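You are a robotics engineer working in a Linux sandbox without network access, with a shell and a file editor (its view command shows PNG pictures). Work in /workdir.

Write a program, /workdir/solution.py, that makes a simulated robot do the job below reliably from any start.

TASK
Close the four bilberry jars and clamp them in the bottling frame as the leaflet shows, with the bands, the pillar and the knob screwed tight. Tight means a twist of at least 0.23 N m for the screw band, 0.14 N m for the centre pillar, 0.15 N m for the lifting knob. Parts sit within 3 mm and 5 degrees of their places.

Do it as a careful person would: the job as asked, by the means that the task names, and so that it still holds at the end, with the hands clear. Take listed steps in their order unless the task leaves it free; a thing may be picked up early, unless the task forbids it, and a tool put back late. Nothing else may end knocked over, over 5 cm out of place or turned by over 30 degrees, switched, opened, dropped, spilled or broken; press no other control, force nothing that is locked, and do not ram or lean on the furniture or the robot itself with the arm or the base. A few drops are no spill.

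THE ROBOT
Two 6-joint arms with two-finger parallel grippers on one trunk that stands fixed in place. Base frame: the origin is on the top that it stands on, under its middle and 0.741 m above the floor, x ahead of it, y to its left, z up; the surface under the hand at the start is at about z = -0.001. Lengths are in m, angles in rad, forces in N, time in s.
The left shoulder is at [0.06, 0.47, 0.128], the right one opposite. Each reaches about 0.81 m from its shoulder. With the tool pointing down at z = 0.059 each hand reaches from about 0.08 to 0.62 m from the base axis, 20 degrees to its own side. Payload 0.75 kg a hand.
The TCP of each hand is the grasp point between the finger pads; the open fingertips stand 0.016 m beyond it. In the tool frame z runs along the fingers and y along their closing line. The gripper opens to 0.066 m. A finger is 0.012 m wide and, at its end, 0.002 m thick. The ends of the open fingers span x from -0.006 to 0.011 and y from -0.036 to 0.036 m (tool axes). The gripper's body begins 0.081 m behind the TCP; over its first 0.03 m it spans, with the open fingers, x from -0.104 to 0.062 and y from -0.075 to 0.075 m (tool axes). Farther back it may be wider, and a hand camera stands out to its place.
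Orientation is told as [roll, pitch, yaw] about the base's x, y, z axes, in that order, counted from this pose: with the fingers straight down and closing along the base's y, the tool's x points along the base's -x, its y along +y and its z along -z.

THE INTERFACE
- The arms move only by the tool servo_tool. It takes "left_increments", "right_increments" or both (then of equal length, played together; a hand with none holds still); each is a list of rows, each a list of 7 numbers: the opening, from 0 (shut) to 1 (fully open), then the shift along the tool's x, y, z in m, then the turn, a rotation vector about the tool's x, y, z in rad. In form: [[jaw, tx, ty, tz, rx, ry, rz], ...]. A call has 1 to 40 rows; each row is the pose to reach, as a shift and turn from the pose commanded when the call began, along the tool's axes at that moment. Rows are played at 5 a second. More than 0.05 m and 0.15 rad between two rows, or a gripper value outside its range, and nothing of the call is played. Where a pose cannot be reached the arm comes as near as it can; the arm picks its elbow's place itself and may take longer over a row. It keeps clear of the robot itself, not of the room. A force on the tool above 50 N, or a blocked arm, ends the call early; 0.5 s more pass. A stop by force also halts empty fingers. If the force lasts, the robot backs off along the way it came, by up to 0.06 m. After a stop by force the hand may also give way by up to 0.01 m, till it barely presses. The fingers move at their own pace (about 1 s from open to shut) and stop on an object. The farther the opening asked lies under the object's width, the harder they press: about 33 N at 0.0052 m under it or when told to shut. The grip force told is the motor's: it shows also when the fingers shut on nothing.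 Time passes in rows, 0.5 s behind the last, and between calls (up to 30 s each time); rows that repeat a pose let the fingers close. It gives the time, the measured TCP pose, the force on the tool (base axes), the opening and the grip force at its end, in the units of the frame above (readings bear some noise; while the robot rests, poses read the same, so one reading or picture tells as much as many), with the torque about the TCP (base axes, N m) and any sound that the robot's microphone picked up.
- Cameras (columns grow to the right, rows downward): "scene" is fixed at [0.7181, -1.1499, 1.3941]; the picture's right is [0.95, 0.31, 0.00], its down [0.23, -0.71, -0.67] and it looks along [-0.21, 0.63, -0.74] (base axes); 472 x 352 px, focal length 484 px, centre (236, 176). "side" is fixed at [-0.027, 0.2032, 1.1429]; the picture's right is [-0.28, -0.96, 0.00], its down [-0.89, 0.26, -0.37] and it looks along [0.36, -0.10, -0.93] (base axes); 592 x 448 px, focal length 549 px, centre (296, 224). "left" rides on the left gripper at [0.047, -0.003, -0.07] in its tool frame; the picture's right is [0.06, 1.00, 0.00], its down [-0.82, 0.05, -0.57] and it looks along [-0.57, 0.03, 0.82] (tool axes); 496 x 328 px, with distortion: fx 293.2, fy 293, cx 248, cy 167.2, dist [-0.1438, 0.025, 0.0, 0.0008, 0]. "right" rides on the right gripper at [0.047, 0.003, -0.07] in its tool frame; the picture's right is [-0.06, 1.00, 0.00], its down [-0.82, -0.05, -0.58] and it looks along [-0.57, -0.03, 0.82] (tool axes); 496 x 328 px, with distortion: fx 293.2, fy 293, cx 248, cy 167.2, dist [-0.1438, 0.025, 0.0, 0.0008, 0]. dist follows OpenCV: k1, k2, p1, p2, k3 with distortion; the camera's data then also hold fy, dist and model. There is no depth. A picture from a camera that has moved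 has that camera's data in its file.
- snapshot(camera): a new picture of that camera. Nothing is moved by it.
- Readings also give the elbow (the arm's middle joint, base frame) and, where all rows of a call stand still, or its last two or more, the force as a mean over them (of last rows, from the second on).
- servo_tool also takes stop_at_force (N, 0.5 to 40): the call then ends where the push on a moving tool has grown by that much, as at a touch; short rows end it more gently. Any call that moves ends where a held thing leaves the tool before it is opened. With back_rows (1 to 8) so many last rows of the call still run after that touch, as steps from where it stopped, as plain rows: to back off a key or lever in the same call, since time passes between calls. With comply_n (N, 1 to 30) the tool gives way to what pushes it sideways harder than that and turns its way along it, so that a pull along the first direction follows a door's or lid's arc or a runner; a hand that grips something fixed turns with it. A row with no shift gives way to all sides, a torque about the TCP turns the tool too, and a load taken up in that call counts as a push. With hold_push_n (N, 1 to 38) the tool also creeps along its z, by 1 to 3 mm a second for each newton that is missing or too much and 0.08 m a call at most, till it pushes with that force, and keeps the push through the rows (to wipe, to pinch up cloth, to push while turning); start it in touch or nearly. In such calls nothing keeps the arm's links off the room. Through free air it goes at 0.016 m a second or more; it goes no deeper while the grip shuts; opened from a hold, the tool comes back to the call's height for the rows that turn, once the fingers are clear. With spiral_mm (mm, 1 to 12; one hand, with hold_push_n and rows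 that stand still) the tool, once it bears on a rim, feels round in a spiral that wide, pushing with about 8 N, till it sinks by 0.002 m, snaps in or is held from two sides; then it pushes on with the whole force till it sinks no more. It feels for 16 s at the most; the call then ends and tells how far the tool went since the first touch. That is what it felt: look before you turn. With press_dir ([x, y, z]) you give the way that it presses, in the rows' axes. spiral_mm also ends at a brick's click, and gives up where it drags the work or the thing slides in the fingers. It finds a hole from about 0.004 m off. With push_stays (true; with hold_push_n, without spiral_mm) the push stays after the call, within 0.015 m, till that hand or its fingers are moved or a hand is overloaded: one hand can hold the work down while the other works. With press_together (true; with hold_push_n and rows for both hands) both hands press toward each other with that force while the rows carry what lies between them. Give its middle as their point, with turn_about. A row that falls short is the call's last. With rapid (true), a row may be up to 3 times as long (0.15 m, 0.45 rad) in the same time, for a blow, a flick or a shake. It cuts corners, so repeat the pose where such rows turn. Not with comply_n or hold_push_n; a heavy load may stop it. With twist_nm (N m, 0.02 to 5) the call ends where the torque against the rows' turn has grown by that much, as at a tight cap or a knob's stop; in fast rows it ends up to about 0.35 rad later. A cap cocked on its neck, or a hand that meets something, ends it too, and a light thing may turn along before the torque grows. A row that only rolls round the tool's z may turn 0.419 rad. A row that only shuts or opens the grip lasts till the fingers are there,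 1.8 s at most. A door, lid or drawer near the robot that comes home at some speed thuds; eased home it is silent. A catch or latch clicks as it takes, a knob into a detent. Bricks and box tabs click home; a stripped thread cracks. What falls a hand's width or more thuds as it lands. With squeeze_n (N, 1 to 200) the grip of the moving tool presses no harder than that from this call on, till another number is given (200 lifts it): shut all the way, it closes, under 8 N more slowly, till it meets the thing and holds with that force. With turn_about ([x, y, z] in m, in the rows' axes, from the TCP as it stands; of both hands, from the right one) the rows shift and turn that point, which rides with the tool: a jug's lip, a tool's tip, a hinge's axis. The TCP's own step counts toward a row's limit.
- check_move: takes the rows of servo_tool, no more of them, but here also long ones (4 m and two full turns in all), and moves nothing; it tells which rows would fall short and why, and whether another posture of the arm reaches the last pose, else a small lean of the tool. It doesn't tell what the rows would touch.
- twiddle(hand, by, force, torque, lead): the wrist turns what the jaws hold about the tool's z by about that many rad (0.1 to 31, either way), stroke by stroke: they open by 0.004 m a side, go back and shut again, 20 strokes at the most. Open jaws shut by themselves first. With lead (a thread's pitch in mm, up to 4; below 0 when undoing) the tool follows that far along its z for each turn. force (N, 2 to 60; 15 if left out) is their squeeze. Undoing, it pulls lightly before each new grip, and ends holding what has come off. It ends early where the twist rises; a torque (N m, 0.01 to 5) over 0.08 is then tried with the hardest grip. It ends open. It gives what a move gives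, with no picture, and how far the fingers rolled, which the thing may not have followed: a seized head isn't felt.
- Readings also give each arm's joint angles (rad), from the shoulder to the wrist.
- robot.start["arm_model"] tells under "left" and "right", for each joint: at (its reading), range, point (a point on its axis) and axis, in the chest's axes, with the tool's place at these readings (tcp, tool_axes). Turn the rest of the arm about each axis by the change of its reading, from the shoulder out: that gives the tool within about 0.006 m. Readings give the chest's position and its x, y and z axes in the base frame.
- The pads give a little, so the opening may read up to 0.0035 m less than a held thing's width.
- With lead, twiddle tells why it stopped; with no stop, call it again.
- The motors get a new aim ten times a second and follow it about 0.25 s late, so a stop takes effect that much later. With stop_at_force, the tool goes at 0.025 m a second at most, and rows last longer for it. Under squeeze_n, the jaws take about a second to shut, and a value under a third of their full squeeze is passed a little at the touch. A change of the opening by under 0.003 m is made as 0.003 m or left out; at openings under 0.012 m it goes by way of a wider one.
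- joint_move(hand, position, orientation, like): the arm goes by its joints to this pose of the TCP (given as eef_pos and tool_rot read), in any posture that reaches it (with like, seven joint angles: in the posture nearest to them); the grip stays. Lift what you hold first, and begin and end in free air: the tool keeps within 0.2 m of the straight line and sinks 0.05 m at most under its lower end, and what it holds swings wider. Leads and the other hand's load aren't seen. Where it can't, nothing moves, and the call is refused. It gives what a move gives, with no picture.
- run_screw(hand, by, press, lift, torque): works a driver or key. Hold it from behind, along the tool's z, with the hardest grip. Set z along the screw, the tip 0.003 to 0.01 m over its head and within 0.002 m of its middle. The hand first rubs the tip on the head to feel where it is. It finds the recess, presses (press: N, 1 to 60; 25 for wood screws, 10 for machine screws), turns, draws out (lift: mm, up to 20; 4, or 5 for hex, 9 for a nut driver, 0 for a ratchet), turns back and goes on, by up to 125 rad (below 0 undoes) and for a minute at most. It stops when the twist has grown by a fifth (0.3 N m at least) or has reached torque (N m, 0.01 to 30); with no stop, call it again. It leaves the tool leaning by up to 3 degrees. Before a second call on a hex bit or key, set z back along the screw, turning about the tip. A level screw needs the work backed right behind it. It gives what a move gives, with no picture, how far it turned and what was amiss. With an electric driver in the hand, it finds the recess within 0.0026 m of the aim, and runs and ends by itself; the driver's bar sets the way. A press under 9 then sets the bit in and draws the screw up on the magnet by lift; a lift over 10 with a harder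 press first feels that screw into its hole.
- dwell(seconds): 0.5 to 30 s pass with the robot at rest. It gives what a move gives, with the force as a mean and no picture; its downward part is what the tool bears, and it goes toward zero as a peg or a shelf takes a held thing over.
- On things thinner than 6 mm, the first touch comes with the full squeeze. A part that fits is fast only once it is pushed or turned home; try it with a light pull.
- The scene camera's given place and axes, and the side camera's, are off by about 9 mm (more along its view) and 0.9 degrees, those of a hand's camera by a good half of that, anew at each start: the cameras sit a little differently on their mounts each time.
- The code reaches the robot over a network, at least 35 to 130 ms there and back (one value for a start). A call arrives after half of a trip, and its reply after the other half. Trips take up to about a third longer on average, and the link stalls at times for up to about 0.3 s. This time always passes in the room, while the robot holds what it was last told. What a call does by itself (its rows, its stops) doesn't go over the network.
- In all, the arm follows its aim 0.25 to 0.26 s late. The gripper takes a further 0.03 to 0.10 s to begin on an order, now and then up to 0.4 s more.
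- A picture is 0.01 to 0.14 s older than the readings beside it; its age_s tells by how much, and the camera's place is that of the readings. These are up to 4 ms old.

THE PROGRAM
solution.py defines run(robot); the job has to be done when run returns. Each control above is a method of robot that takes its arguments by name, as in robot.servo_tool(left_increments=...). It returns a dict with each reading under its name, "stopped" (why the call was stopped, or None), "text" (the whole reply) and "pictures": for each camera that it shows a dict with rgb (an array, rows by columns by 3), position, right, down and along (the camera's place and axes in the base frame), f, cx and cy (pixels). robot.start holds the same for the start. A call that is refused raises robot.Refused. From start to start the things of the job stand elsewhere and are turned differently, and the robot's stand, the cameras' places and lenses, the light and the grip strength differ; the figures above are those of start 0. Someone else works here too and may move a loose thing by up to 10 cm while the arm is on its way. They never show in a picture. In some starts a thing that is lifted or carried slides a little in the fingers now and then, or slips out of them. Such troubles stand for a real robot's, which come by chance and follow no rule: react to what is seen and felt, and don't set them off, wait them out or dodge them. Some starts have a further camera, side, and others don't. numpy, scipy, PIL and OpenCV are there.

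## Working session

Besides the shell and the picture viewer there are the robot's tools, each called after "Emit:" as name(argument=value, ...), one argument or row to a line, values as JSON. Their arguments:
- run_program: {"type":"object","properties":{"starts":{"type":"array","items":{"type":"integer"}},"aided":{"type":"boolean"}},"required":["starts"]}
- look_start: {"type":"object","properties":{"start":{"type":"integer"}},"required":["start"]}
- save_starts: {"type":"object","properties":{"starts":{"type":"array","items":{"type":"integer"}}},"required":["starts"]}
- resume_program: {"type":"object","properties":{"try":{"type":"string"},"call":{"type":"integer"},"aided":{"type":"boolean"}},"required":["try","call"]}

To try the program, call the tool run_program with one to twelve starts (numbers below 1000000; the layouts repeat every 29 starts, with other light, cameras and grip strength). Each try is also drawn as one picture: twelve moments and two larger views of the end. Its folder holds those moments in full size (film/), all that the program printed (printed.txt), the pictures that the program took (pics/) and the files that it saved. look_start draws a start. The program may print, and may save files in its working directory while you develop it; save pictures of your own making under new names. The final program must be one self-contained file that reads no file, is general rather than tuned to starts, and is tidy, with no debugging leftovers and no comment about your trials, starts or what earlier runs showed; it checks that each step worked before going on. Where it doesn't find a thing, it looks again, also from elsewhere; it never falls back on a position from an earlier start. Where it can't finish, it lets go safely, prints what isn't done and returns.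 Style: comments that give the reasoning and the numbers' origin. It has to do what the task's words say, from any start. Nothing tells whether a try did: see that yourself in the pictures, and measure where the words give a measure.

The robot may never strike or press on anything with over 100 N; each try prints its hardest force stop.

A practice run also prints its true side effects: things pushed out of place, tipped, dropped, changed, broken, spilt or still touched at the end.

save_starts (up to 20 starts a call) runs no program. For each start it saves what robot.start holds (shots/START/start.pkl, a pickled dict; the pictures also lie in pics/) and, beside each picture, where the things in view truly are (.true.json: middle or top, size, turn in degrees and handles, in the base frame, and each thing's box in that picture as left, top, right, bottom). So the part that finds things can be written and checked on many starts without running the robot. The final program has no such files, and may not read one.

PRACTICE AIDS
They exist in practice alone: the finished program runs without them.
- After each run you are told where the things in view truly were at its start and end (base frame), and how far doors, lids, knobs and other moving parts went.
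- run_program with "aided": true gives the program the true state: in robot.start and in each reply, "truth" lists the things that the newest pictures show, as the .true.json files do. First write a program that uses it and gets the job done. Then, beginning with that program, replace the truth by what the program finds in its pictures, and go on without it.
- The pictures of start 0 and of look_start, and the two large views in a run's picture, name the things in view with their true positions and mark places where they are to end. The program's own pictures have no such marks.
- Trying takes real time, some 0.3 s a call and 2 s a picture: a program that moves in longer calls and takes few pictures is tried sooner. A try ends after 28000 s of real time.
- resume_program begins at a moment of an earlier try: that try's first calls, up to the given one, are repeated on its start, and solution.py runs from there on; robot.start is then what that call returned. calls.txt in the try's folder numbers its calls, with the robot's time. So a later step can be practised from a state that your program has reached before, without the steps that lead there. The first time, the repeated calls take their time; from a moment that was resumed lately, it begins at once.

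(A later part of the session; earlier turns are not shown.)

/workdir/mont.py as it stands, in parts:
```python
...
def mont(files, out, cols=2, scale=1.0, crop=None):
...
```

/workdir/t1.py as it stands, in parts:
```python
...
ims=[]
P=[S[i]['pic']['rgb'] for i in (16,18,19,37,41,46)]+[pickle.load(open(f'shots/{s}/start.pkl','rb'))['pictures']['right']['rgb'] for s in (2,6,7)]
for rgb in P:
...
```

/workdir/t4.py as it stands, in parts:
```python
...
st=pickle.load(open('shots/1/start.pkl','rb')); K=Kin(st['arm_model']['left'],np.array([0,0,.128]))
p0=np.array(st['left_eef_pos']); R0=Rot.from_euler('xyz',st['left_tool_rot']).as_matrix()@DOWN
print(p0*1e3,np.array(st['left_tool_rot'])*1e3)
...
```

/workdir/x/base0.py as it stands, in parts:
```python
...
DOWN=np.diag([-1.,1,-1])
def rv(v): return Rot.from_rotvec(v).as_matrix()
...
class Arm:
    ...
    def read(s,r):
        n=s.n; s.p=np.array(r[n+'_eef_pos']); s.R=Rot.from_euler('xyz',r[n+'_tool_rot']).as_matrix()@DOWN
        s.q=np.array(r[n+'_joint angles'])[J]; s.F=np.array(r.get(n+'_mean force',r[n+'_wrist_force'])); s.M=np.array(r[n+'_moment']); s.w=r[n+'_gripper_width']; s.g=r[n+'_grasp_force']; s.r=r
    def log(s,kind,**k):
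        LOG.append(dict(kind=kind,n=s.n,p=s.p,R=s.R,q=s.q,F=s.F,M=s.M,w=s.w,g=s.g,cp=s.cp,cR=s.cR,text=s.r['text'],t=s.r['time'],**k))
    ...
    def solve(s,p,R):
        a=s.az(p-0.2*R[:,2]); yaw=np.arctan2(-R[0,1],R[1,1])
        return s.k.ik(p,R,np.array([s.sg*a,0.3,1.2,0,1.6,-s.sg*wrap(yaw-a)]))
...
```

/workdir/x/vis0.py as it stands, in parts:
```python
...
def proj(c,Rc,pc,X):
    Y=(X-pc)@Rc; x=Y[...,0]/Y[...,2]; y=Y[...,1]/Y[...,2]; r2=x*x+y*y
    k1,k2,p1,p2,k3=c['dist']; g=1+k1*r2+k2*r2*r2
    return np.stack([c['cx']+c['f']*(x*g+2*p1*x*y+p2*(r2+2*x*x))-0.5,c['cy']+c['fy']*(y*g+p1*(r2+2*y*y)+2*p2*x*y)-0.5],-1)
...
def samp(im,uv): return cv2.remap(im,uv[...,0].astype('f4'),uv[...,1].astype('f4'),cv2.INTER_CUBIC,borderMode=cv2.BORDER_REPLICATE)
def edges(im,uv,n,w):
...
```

```bash
cd /workdir; head -53 runs/006*/printed.txt | tr -s ' '
```

```text
jm cmd [0 0 0 0 0 0] q [ 3 6 12 0 6 9] tau [-0.11 0.99 -1.06 -0.06 -0.18 -0.04] d [-5. -0.6 -6.5]
dwell cmd [0 0 0 0 0 0] q [3 8 9 0 6 7] tau [-0.2 1.13 -1.1 -0.04 -0.21 -0.05] d [-4.5 -0.6 -6.6]
dwell cmd [0 0 0 0 0 0] q [3 8 9 0 6 7] tau [-0.18 1.23 -0.99 -0.03 -0.14 -0.05] d [-4.5 -0.6 -6.6]
dwell cmd [0 0 0 0 0 0] q [3 8 9 0 6 7] tau [-0.19 1.12 -1.09 -0.03 -0.17 -0.03] d [-4.5 -0.6 -6.6]
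hold1 cmd [0 0 0 0 0 0] q [3 8 9 0 6 7] tau [-0.11 1.18 -1.05 -0.05 -0.16 -0.01] d [-4.5 -0.6 -6.6]
hold1 cmd [0 0 0 0 0 0] q [3 8 9 0 6 7] tau [-0.16 1.25 -1.01 -0.05 -0.18 -0.03] d [-4.5 -0.6 -6.6]
hold1 cmd [0 0 0 0 0 0] q [3 8 9 0 6 7] tau [-0.19 1.07 -1.12 -0.03 -0.18 -0.01] d [-4.5 -0.6 -6.6]
hold1 cmd [0 0 0 0 0 0] q [3 8 9 0 6 7] tau [-0.01 0.96 -1.19 -0.05 -0.18 -0.04] d [-4.5 -0.6 -6.6]
hold9 cmd [0 0 0 0 0 0] q [3 8 9 0 6 7] tau [-0.2 1.02 -1.15 -0.04 -0.21 -0.03] d [-4.5 -0.6 -6.6]
hold9 cmd [0 0 0 0 0 0] q [3 8 9 0 6 7] tau [-0.12 1.15 -1.05 0.01 -0.17 -0.02] d [-4.5 -0.6 -6.6]
hold9 cmd [0 0 0 0 0 0] q [3 8 9 0 6 7] tau [-0.18 1.16 -1.03 -0.02 -0.15 -0.03] d [-4.5 -0.6 -6.6]
hold9 cmd [0 0 0 0 0 0] q [3 8 9 0 6 7] tau [-0.16 1.08 -1.07 0. -0.16 -0.02] d [-4.5 -0.6 -6.6]
ramp cmd [2 4 4 2 2 2] q [ 3 10 9 0 1 7] tau [-0.18 1.3 0.3 0.05 0.02 0.01] d [-1.7 -0.2 -4.5]
ramp cmd [4 8 8 4 4 4] q [ 3 17 11 2 3 7] tau [ 0.33 1.02 -0.26 -0.01 0.18 -0.01] d [-0.5 -1.3 -4.8]
ramp cmd [ 6 12 12 6 6 6] q [ 3 19 11 7 4 7] tau [0.28 1.02 0.73 0.06 0.04 0.02] d [ 1. -0.7 -2.6]
ramp cmd [ 8 16 16 8 8 8] q [ 5 19 21 7 3 9] tau [ 0.28 1.14 0.53 -0.02 0. 0.04] d [-0. -1.6 -3.4]
ramp cmd [10 20 20 10 10 10] q [10 26 21 7 6 12] tau [ 0.3 1.13 0.75 -0.03 0.12 -0.01] d [ 0.3 -0.5 -2.8]
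ramp cmd [12 24 24 12 12 12] q [10 31 21 9 13 12] tau [-0.3 1.02 0.26 0.07 0.15 0.04] d [ 0.7 -1.7 -2.7]
ramp cmd [14 28 28 14 14 14] q [12 39 25 10 18 12] tau [-0.19 0.86 0.28 0.08 0.05 0.08] d [ 0.2 -2.1 -4.7]
ramp cmd [16 32 32 16 16 16] q [12 39 30 16 15 12] tau [0.12 1.23 0.75 0.03 0.19 0.03] d [ 1.1 -1.6 -3.6]
ramp cmd [14 28 28 14 14 14] q [12 39 30 16 15 12] tau [-0.21 0.43 -0.05 -0. -0.17 0.05] d [-1.4 -1.2 -6.6]
ramp cmd [12 24 24 12 12 12] q [12 39 32 14 15 12] tau [-0.07 0.62 -0.62 -0.06 -0.18 -0.01] d [-3.3 -1.1 -9.5]
ramp cmd [10 20 20 10 10 10] q [12 39 23 9 17 12] tau [ 0.08 0.39 -1.06 -0.04 -0.09 -0.02] d [ -3.3 -0.8 -10.4]
ramp cmd [ 8 16 16 8 8 8] q [10 39 21 9 13 10] tau [ 0.05 -0.3 -0.59 0.02 -0.2 -0.03] d [ -4.3 -0.4 -12.9]
ramp cmd [ 6 12 12 6 6 6] q [ 8 39 18 9 10 10] tau [-0.02 0.23 -0.83 -0.07 -0.19 0.01] d [ -4.2 0. -15.2]
ramp cmd [4 8 8 4 4 4] q [ 5 39 12 7 10 7] tau [-0.32 -0.47 -0.99 -0.05 -0.17 -0.02] d [ -4. -0.4 -16.6]
ramp cmd [2 4 4 2 2 2] q [ 3 39 2 7 10 7] tau [ 0.12 -0.44 -1.02 -0.05 0.17 -0.04] d [ -3.2 0.8 -16.4]
ramp cmd [0 0 0 0 0 0] q [ 0 39 -2 7 8 3] tau [-0.29 -0.7 -1.05 -0.08 0.06 -0.09] d [ -3.5 -0.4 -19.1]
ramp cmd [-2 -4 -4 -2 -2 -2] q [ 0 39 -2 2 4 -2] tau [ 0.1 -1.67 -0.31 -0.05 -0.09 -0.01] d [ -4. 0.1 -22.3]
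ramp cmd [-4 -8 -8 -4 -4 -4] q [ 0 38 -2 -5 -1 -2] tau [ 0.01 -1.86 -0.27 -0.08 -0.15 -0.03] d [ -4.4 -0. -25. ]
ramp cmd [ -6 -12 -12 -6 -6 -6] q [-2 33 -2 -5 -4 -4] tau [-0.16 -1.83 -0.9 -0.04 -0.15 -0.03] d [ -5.1 -0.2 -25.4]
ramp cmd [ -8 -16 -16 -8 -8 -8] q [-4 33 -7 -5 -4 -4] tau [-0.35 -2.06 -1.28 -0.02 -0.09 -0.01] d [ -5.2 0.1 -26.7]
ramp cmd [-10 -20 -20 -10 -10 -10] q [ -7 31 -17 -5 -4 -5] tau [-0.12 -1.95 -1.32 -0.04 0.09 -0.02] d [ -4.1 0.8 -26.4]
ramp cmd [-12 -24 -24 -12 -12 -12] q [ -7 29 -26 -12 -3 -5] tau [-0.19 -2.64 -1.1 0.02 -0.07 -0.04] d [ -3.7 1.1 -26.1]
ramp cmd [-14 -28 -28 -14 -14 -14] q [ -9 24 -26 -12 -8 -7] tau [-0.17 -2.14 -1.05 -0.03 -0.12 0.02] d [ -4.1 0.9 -26.7]
ramp cmd [-16 -32 -32 -16 -16 -16] q [-14 20 -29 -12 -8 -9] tau [ 0.04 -1.91 -1.22 -0.08 -0.04 -0.06] d [ -4. 0.5 -27.9]
hold9 cmd [-16 -32 -32 -16 -16 -16] q [-14 20 -29 -12 -8 -9] tau [-0.14 -2.03 -0.95 -0.03 -0.1 -0.05] d [ -3.9 0.5 -27.4]
hold9 cmd [-16 -32 -32 -16 -16 -16] q [-14 20 -29 -12 -8 -9] tau [-0.11 -2.09 -0.96 -0.02 -0.1 0.01] d [ -3.9 0.5 -27.4]
hold9 cmd [-16 -32 -32 -16 -16 -16] q [-14 20 -29 -12 -8 -9] tau [-0.14 -2.08 -0.95 -0.02 -0.11 -0.01] d [ -3.9 0.5 -27.4]
down cmd [ 0 73 117 0 -190 0] q [ -2 83 108 2 -182 -2] tau [-0.03 1.06 0.9 0.08 -0.19 0.06] d [ 0.3 -0.5 -2.4]
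z 0.026 0.0229 F 3.3 cmd [ 0 79 122 0 -200 0] q [ -2 90 114 2 -195 -2] tau [-0.01 1.19 1.06 0.04 -0.18 -0.03] d [ 0.4 -0.4 -3.1]
z 0.022 0.0203 F 3.1 cmd [ 0 84 126 0 -210 0] q [ -2 90 121 2 -205 -2] tau [ 0.47 1.09 0.98 0.04 -0.2 0.02] d [ 0. -0.7 -1.7]
z 0.018 0.0156 F 3.6 cmd [ 0 90 131 0 -220 0] q [ -2 94 131 2 -217 -2] tau [ 0.02 1.39 1.07 0.04 -0.2 0.02] d [-1.1 -1.2 -2.4]
z 0.014 0.0117 F 5.2 cmd [ 0 96 135 0 -230 0] q [ -2 101 133 2 -228 -4] tau [-0.01 2.21 1.55 0.02 -0.17 0.07] d [-0.6 -1.2 -2.3]
z 0.010 0.0116 F 11.3 cmd [ 0 101 139 0 -240 0] q [ -2 101 135 2 -230 -11] tau [-0.06 5.28 2.85 -0.18 -0.3 0.13] d [-0.4 -1. 1.6]
z 0.006 0.0114 F 18.9 cmd [ 0 107 142 0 -250 0] q [ -2 101 135 3 -231 -19] tau [ 0.62 9.15 4.38 -0.31 -0.46 0.29] d [-0.2 -0.9 5.4]
z 0.002 0.0113 F 23.2 cmd [ 0 114 146 0 -260 0] q [ -2 97 140 3 -240 -21] tau [ 0.72 11.41 5.19 -0.47 -0.52 0.35] d [-0.2 -0.9 9.3]
z -0.002 0.0112 F 27.5 cmd [ 0 120 149 0 -269 0] q [ -2 97 143 3 -244 -26] tau [ 0.41 13.59 5.97 -0.56 -0.63 0.44] d [-0.1 -0.8 13.2]
z -0.006 0.0112 F 31.9 cmd [ 0 126 153 0 -279 0] q [ -4 95 145 5 -247 -32] tau [ 0.56 15.89 6.77 -0.64 -0.7 0.54] d [ 0.2 -0.7 17.2]
z -0.010 0.0111 F 36.2 cmd [ 0 133 156 0 -288 0] q [ -4 95 145 5 -249 -37] tau [ 0.71 18.08 7.52 -0.76 -0.84 0.64] d [ 0.3 -0.6 21.1]
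z -0.014 0.0111 F 39.2 cmd [ 0 139 158 0 -297 0] q [ -4 95 147 5 -251 -42] tau [ 0.66 19.71 7.88 -0.82 -0.91 0.73] d [ 0.4 -0.5 25.1]
z -0.018 0.0110 F 45.0 cmd [ 0 146 161 0 -307 0] q [ -4 92 152 7 -257 -44] tau [ 0.3 22.58 9.22 -1. -0.98 0.72] d [ 0.4 -0.5 29. ]
z -0.014 0.0111 F 40.7 cmd [ 0 139 158 0 -297 0] q [ -4 92 152 7 -257 -46] tau [ 1.15 20.93 8.26 -0.84 -0.62 0.76] d [ 0.4 -0.5 25.1]
```

```bash
cd /workdir
cat > t6.py <<'E'
from x.vis0 import *
np.set_printoptions(precision=2)
# nominal mounts
M={}
D=[pickle.load(open(f'shots/{s}/start.pkl','rb')) for s in range(40)]
for h in('left','right'):
    A=[];B=[]
    for d in D:
        R=Rot.from_euler('xyz',d[h+'_tool_rot']).as_matrix()@DOWN; Rc,pc=cam(d['pictures'][h]); A.append(R.T@(pc-d[h+'_eef_pos'])); B.append(R.T@Rc)
    M[h]=(Rot.from_matrix(B).mean().as_matrix(),np.mean(A,0)); print(M[h][1]*1e3,np.std(A,0)*1e3)
V=[(d['pictures'][h],d[h+'_gripper_width'],h,2*i+k) for i,d in enumerate(D) for k,h in enumerate(('left','right'))]
V+=[(l['pic'],l['w'],l['n'],2+(l['n']=='right')) for l in pickle.load(open('runs/005_start1/log.pkl','rb')) if l['kind']=='snap' and l['w']>0.01]
# chain: N (near edge, outer) - A - B - F (far edge)
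c=V[80][0]; Rc,pc=M['left']
def hit(uv,y):
    r=Rc@ray(c,[uv])[0]; return pc+[.004,.0023,.0008]+r*(y-pc[1]-.0023)/r[1]
for uv in [(60,166),(188,240),(195,210),(140,40)]: print(hit((495-uv[0]/1.2,327-uv[1]/1.2),.033)*1e3)
G=np.array([hit((495-uv[0]/1.2,327-uv[1]/1.2),.033)-[0,.033,0] for uv in [(60,166),(188,240),(195,210),(140,40)]])
def pts(G,w):
    P=[];T=[];S=[]
    for sg in(1,-1):
        H=(G+[0,w/2,0])*[1,sg,1]
        for k,n in enumerate((16,8,16)):
            t=np.linspace(.12,.88,n)[:,None]; P.append(H[k]+t*(H[k+1]-H[k])); T.append(np.tile((H[k+1]-H[k])*sg,(n,1)))
    return np.vstack(P),np.vstack(T)
X=np.zeros((80,6)); obs={}
def camx(h,x): return rv(x[3:])@M[h][0],M[h][1]+x[:3]
def meas(i,wd):
    c,w,h,j=V[i]; P,T=pts(G,w); R,p=camx(h,X[j]); im=cv2.GaussianBlur(np.minimum(c['rgb'].max(2),255).astype('f4'),(0,0),.6)
    uv=proj(c,R,p,P); t=proj(c,R,p,P+T*1e-3)-uv; t/=np.linalg.norm(t,axis=1)[:,None]; n=t[:,::-1]*[1,-1]
    d,g=edges(im,uv,n,wd); obs[i]=(uv+n*d[:,None],n*(g>6)[:,None])
def r1(i,x,G):
    c,w,h,j=V[i]; return ((proj(c,*camx(h,x),pts(G,w)[0])-obs[i][0])*obs[i][1]).sum(1)
sd=np.r_[[.003]*3,[.005]*3]
for i in range(80):
    c,w,h,j=V[i]; P,T=pts(G,w); im=cv2.GaussianBlur(np.minimum(c['rgb'].max(2),100).astype('f4'),(0,0),1.5)
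    g=np.stack(np.meshgrid(*[np.arange(-.009,.0091,.001)]*3),-1).reshape(-1,3); R,p=M[h]
    uv=proj(c,R,p,P[None]-g[:,None]); t=proj(c,R,p,P+T*1e-3)-proj(c,R,p,P); t/=np.linalg.norm(t,axis=1)[:,None]; n=t[:,::-1]*[1,-1]
    sc=(samp(im,uv+2.5*n)-samp(im,uv-2.5*n)).mean(1); X[j,:3]=g[abs(sc).argmax()]
for it,wd in enumerate((5,3,2,2,2)):
    for i in range(len(V)):
        meas(i,wd)
        if i<80: X[i]=least_squares(lambda x:np.r_[r1(i,x,G),x/sd*.3],X[i],loss='cauchy',f_scale=wd/3).x
    from scipy.sparse import lil_matrix
    Sp=lil_matrix((len(V)*80+480,492))
    for i,v in enumerate(V): Sp[i*80:i*80+80,:12]=1; Sp[i*80:i*80+80,12+6*v[3]:18+6*v[3]]=1
    for k in range(480): Sp[len(V)*80+k,12+k]=1
    from scipy.optimize._numdiff import approx_derivative
    z=np.r_[G.ravel(),X.ravel()]
    F=lambda z:np.concatenate([r1(i,z[12:].reshape(-1,6)[v[3]],z[:12].reshape(4,3)) for i,v in enumerate(V)]+[(z[12:].reshape(-1,6)/sd*.3).ravel()])
    for k in range(4):
        r=F(z); Jm=approx_derivative(F,z,method='2-point',abs_step=1e-6,sparsity=Sp).toarray(); w=1/(1+(r/.5)**2); w[-480:]=1
        z=z-np.linalg.solve(Jm.T@(Jm*w[:,None])+np.eye(492)*1e3,Jm.T@(r*w))
    G=z[:12].reshape(4,3); X=z[12:].reshape(-1,6); print(np.median(abs(r[:-480])))
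print(G*1e3); print(X.mean(0)*1e3,X.std(0)*1e3,abs(X).max(0)*1e3); print(X[2:4]*1e3)
print(np.array([np.median(abs(r1(i,X[v[3]],G))) for i,v in enumerate(V)]))
E
python3 t6.py
```

```text
[ 46.39  -2.46 -70.3 ] [0.2  0.13 0.19]
[ 47.57   3.92 -68.85] [0.27 0.16 0.3 ]
[ 24.36  33.   -35.78]
[ 7.5  33.   17.53]
[-2.13 33.   17.01]
[ -7.31  33.   -34.77]
0.2084663486896372
0.1255609119968852
0.07599923559483601
0.07539834938262147
0.057833147486875694
[[ 39.14  -1.48 -77.99]
 [  8.88  -0.33  16.06]
 [ -1.3    0.21  17.45]
 [-20.25   5.28 -40.36]]
[-0.01 -0.17  0.   -2.01 -0.    1.14] [4.34 2.93 5.42 6.55 9.94 8.43] [10.74  7.71 15.68 21.94 30.05 22.06]
[[  5.48   2.21   0.41  -0.74  -0.78   2.38]
 [ -4.55   2.97  -0.85   6.3  -14.97  16.07]]
[0.03 0.05 0.03 0.27 0.08 0.04 0.06 0.02 0.03 0.11 0.01 0.04 0.15 0.06 0.   0.16 0.02 0.06 0.02 0.02 0.01 0.12 0.11 0.   0.17 0.16 0.08 0.03 0.04 0.12 0.17 0.01 0.01 0.16 0.13 0.05 0.02 0.04 0.02
 0.04 0.13 0.15 0.06 0.01 0.   0.07 0.   0.34 0.   0.11 0.07 0.04 0.07 0.16 0.08 0.17 0.   0.02 0.04 0.18 0.02 0.14 0.02 0.04 0.05 0.11 0.03 0.04 0.03 0.1  0.13 0.03 0.02 0.21 0.04 0.03 0.24 0.02
 0.01 0.1  0.01 0.03 0.11 0.07 0.23 0.2  0.22 0.16 0.05 0.28]
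```

```bash
cd /workdir; python3 - <<'E'
s=open('t6.py').read()
s=s.replace("G=z[:12].reshape(4,3); X","G=z[:12].reshape(4,3).copy(); G[0]=G[1]+(G[0]-G[1])*(-.03-G[1,2])/(G[0,2]-G[1,2]); G[3]=G[2]+(G[3]-G[2])*(-.03-G[2,2])/(G[3,2]-G[2,2]); X").replace("(5,3,2,2,2)","(5,3,2,2,2,2)").replace("np.eye(492)*1e3","np.diag(np.r_[[3e5]*12,[10]*480])")
s+='''
ims=[]
for i in (83,90):
    c,w,h,j=V[i]; im=cv2.resize(np.clip(c['rgb'][...,::-1]*1.5,0,255).astype('u1'),None,fx=4,fy=4,interpolation=cv2.INTER_CUBIC)
    for u in proj(c,*camx(h,X[j]),pts(G,w)[0]): cv2.circle(im,tuple((u*4+1.5).round().astype(int)),2,(0,0,255),-1)
    ims.append(im[400:1000,600:1400])
mont(ims,'tmp/a.png',2)
print(np.median([r1(i,X[v[3]],G) for i,v in enumerate(V)],0))
'''
open('t6.py','w').write(s)
E
python3 t6.py | tail -12
```

```text
0.1178814048231087
0.12958706386194532
[[ 24.1   -3.44 -30.  ]
 [  8.44   0.12  17.71]
 [ -1.16   0.01  17.4 ]
 [-17.82   4.65 -30.  ]]
[-0.21 -0.29  0.5  -2.48  0.01  0.38] [ 4.36  3.09  5.55  9.07 17.8   8.47] [10.48  9.25 15.82 21.99 51.22 22.93]
[[ 5.35  2.05  0.88 -1.95 -2.22  1.24]
 [-4.97  2.06 -0.96 -1.27 -9.1   9.78]]
[0.12 0.12 0.1  0.33 0.17 0.18 0.2  0.09 0.14 0.18 0.06 0.12 0.32 0.12 0.12 0.1  0.07 0.22 0.06 0.09 0.09 0.1  0.2  0.03 0.17 0.18 0.13 0.11 0.2  0.16 0.13 0.05 0.15 0.16 0.08 0.22 0.08 0.17 0.1
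 0.13 0.13 0.12 0.21 0.12 0.08 0.1  0.06 0.27 0.08 0.2  0.22 0.12 0.25 0.28 0.08 0.26 0.11 0.11 0.07 0.44 0.1  0.16 0.06 0.13 0.14 0.28 0.06 0.12 0.1  0.18 0.27 0.12 0.07 0.29 0.12 0.08 0.11 0.05
 0.1  0.16 0.05 0.12 0.07 0.13 0.18 0.36 0.21 0.19 0.23 0.2 ]Traceback (most recent call last):
  File "/workdir/t6.py", line 60, in <module>
    c,w,h,j=V[i]; im=cv2.resize(np.clip(c['rgb'][...,::-1]*1.5,0,255).astype('u1'),None,fx=4,fy=4,interpolation=cv2.INTER_CUBIC)
            ~^^^
IndexError: list index out of range
```

View /workdir/tmp/a.png

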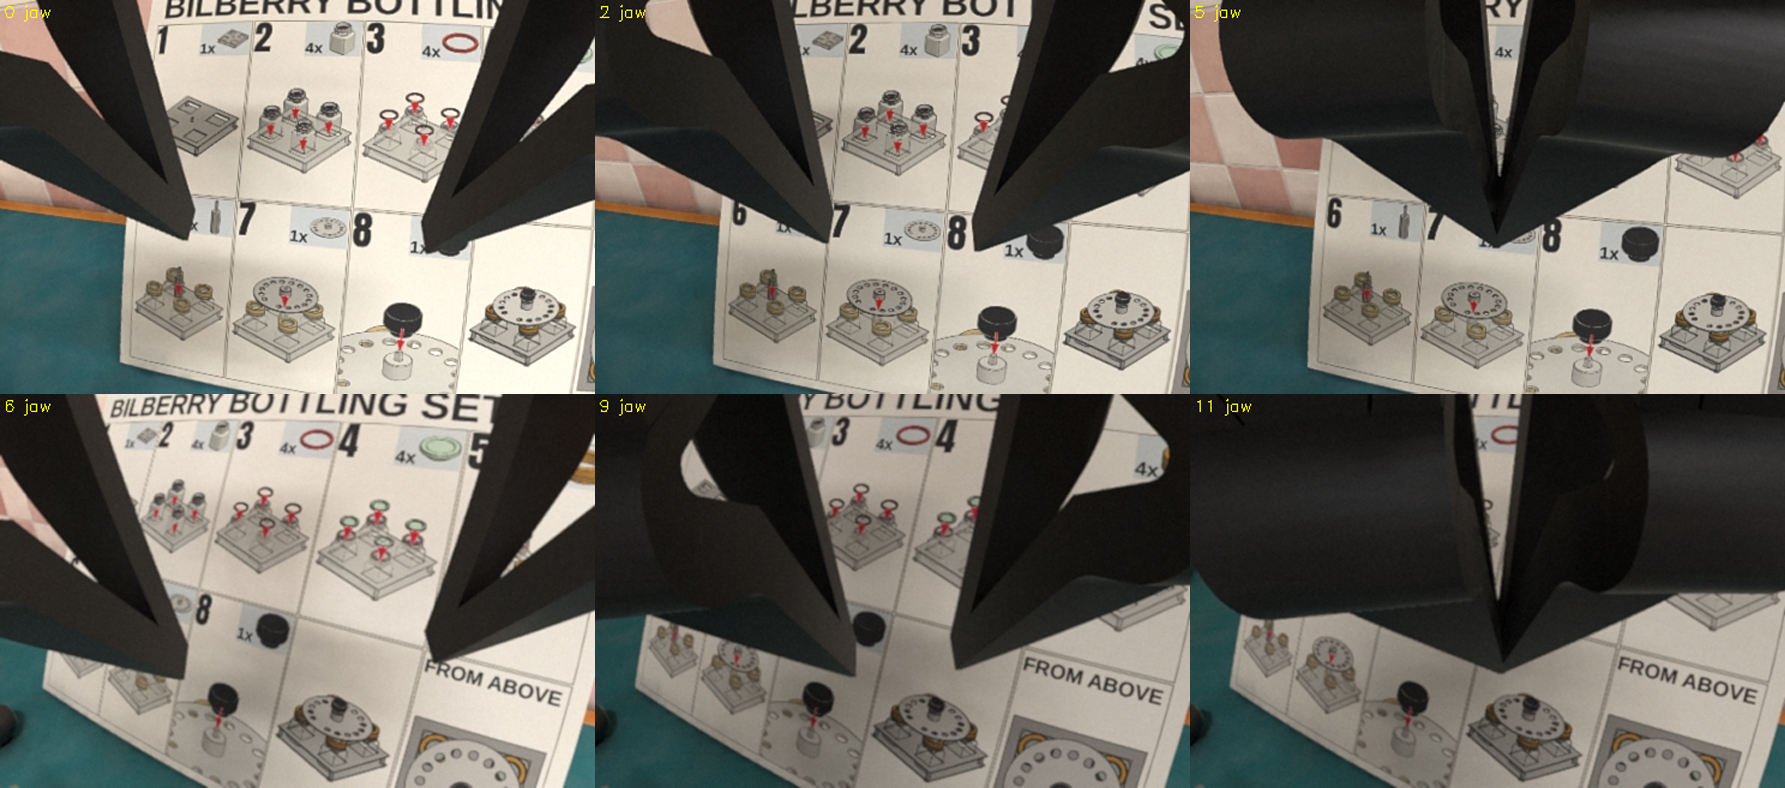

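```bash
cd /workdir; python3 - <<'E'
s=open('t6.py').read()
s=s.replace("sd=np.r_[[.003]*3,[.005]*3]","""sd=np.r_[[.004]*3,[.005]*3]
X[2]=[.004,.0023,.0008,0,0,0]
for k,uv,sl in((0,(60,166),np.r_[0:16,40:56]),(3,(140,40),np.r_[24:40,64:80])):
    o=[]
    for y in np.arange(.028,.06,.001):
        G[k]=hit((495-uv[0]/1.2,327-uv[1]/1.2),y)-[0,.033,0]; rr=[]
        for i in range(80,85): meas(i,12); rr.append(r1(i,X[2],G)[sl])
        o.append((np.minimum(abs(np.array(rr)-rr[0]),5).mean(),y))
    print(min(o)); G[k]=hit((495-uv[0]/1.2,327-uv[1]/1.2),min(o)[1])-[0,.033,0]
print(G*1e3)
""").replace("(83,90)","(83,85)").replace("[3e5]*12","[3e4]*12").replace("(-.03-G[0,2])","(-.02-G[0,2])")
open('t6.py','w').write(s)
E
python3 t6.py | tail -28
```

```text
[ 7.5  33.   17.53]
[-2.13 33.   17.01]
[ -7.31  33.   -34.77]
(np.float64(0.9092311999017977), np.float64(0.05000000000000002))
(np.float64(0.2568119997977195), np.float64(0.03900000000000001))
[[ 11.02  17.   -18.49]
 [  7.5    0.    17.53]
 [ -2.13   0.    17.01]
 [-17.75   6.   -28.48]]
0.0829476869545586
0.08118728752435067
0.07294060401659286
0.07523599113556342
0.06870235713407857
0.07633144795222035
[[ 17.68   4.95 -30.  ]
 [  8.58   0.1   16.38]
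 [ -1.34  -0.04  16.13]
 [-17.43   4.54 -30.  ]]
[-0.12 -0.03 -0.24 -1.38 -0.03  1.37] [4.53 2.96 4.57 4.86 8.98 5.37] [12.64  8.14 10.6  20.52 67.46 20.33]
[[ 4.92  2.54 -0.42  2.16  1.89  3.78]
 [-4.81  1.45 -1.42 -3.14 -9.76  2.27]]
[0.08 0.16 0.2  0.26 0.09 0.16 0.1  0.1  0.11 0.16 0.1  0.11 0.11 0.08 0.08 0.08 0.06 0.16 0.04 0.12 0.05 0.18 0.08 0.09 0.08 0.2  0.12 0.13 0.12 0.13 0.13 0.09 0.08 0.16 0.08 0.12 0.08 0.16 0.08
 0.19 0.09 0.18 0.1  0.07 0.06 0.09 0.1  0.19 0.1  0.15 0.1  0.14 0.13 0.16 0.09 0.15 0.05 0.05 0.08 0.02 0.08 0.18 0.1  0.12 0.08 0.12 0.08 0.09 0.08 0.03 0.13 0.16 0.11 0.1  0.1  0.13 0.06 0.24
 0.08 0.2  0.05 0.07 0.12 0.14 0.25 0.14 0.15 0.03 0.1  0.14]
[ 0.    0.    0.    0.    0.    0.    0.    0.    0.    0.    0.    0.    0.    0.    0.    0.   -0.   -0.01 -0.    0.   -0.02 -0.04 -0.01 -0.01 -0.02  0.    0.    0.    0.05  0.09  0.15  0.15  0.22
  0.27  0.27  0.33  0.36  0.42  0.49  0.53 -0.3  -0.3  -0.3  -0.25 -0.19 -0.19 -0.16 -0.14 -0.09 -0.07 -0.06 -0.01 -0.01  0.    0.    0.    0.02  0.04  0.04  0.    0.01  0.05  0.03  0.03 -0.08 -0.02
 -0.03 -0.02 -0.    0.05  0.07  0.11  0.16  0.19  0.21  0.26  0.27  0.29  0.34  0.32]
```

View /workdir/tmp/a.png

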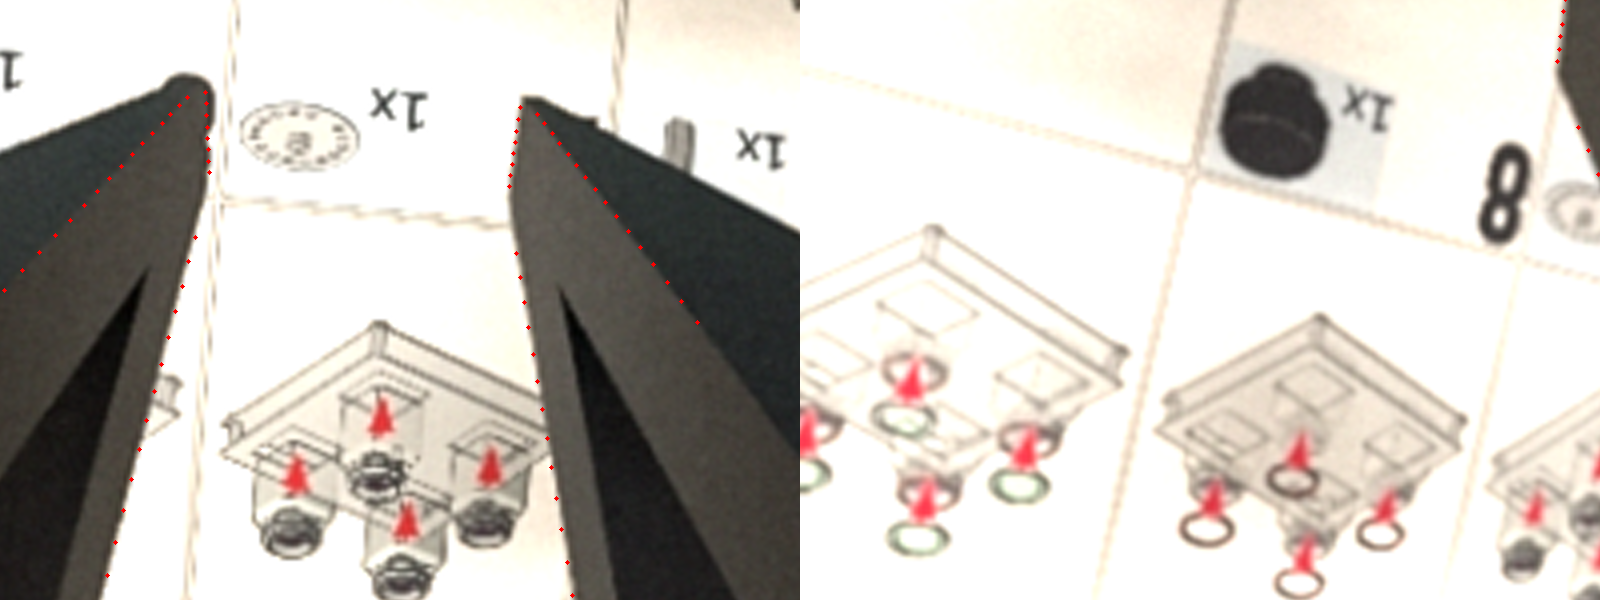

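```bash
cd /workdir; sed -i 's/(60,166)/(60,186)/g; s/G\[0\]=G\[1\]+(G\[0\]-G\[1\])\*(-.03-G\[1,2\])/G[0]=G[1]+(G[0]-G[1])*(-.015-G[1,2])/' t6.py; sed -i 's/ims.append(im\[400:1000,600:1400\])/ims.append(cv2.resize(im[300:1100,300:1700],None,fx=.5,fy=.5))/; s/,2,(0,0,255)/,4,(0,0,255)/' t6.py; python3 t6.py | tail -14
```

```text
0.07286380215273397
[[ 14.99  15.42 -15.  ]
 [  8.99   0.29  16.78]
 [ -1.02  -0.1   15.87]
 [-18.06   4.75 -30.  ]]
[-0.01 -0.05  0.02 -0.24 -0.    0.9 ] [4.46 3.12 4.69 5.99 4.74 6.26] [10.34  8.55 10.66 16.17 12.48 19.39]
[[ 4.87  2.06 -0.73 -1.27  3.59  0.5 ]
 [-5.13  1.73 -1.77 -0.67 -2.83  3.68]]
[0.04 0.05 0.07 0.13 0.06 0.06 0.07 0.07 0.08 0.08 0.05 0.08 0.09 0.07 0.06 0.06 0.07 0.05 0.06 0.05 0.07 0.08 0.12 0.06 0.06 0.07 0.07 0.08 0.06 0.08 0.08 0.05 0.07 0.09 0.07 0.07 0.07 0.09 0.06
 0.07 0.08 0.07 0.07 0.08 0.07 0.11 0.07 0.12 0.   0.08 0.07 0.06 0.07 0.06 0.06 0.07 0.05 0.08 0.07 0.09 0.06 0.07 0.07 0.09 0.07 0.07 0.05 0.05 0.06 0.1  0.06 0.05 0.09 0.06 0.07 0.07 0.06 0.08
 0.04 0.06 0.12 0.17 0.08 0.18 0.2  0.11 0.2  0.14 0.21 0.19]
[-0.03 -0.01  0.    0.    0.    0.    0.    0.    0.    0.    0.    0.    0.01  0.02  0.    0.   -0.    0.    0.    0.    0.   -0.01 -0.   -0.01  0.    0.    0.    0.    0.    0.01  0.    0.    0.
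  0.01 -0.   -0.02  0.01 -0.   -0.    0.    0.    0.02 -0.    0.   -0.02  0.   -0.    0.   -0.   -0.01 -0.    0.   -0.    0.    0.   -0.04 -0.   -0.   -0.02  0.01 -0.01 -0.    0.01  0.01 -0.01  0.02
 -0.   -0.04 -0.02  0.   -0.    0.02 -0.01 -0.   -0.02 -0.   -0.02 -0.01  0.    0.01]
```

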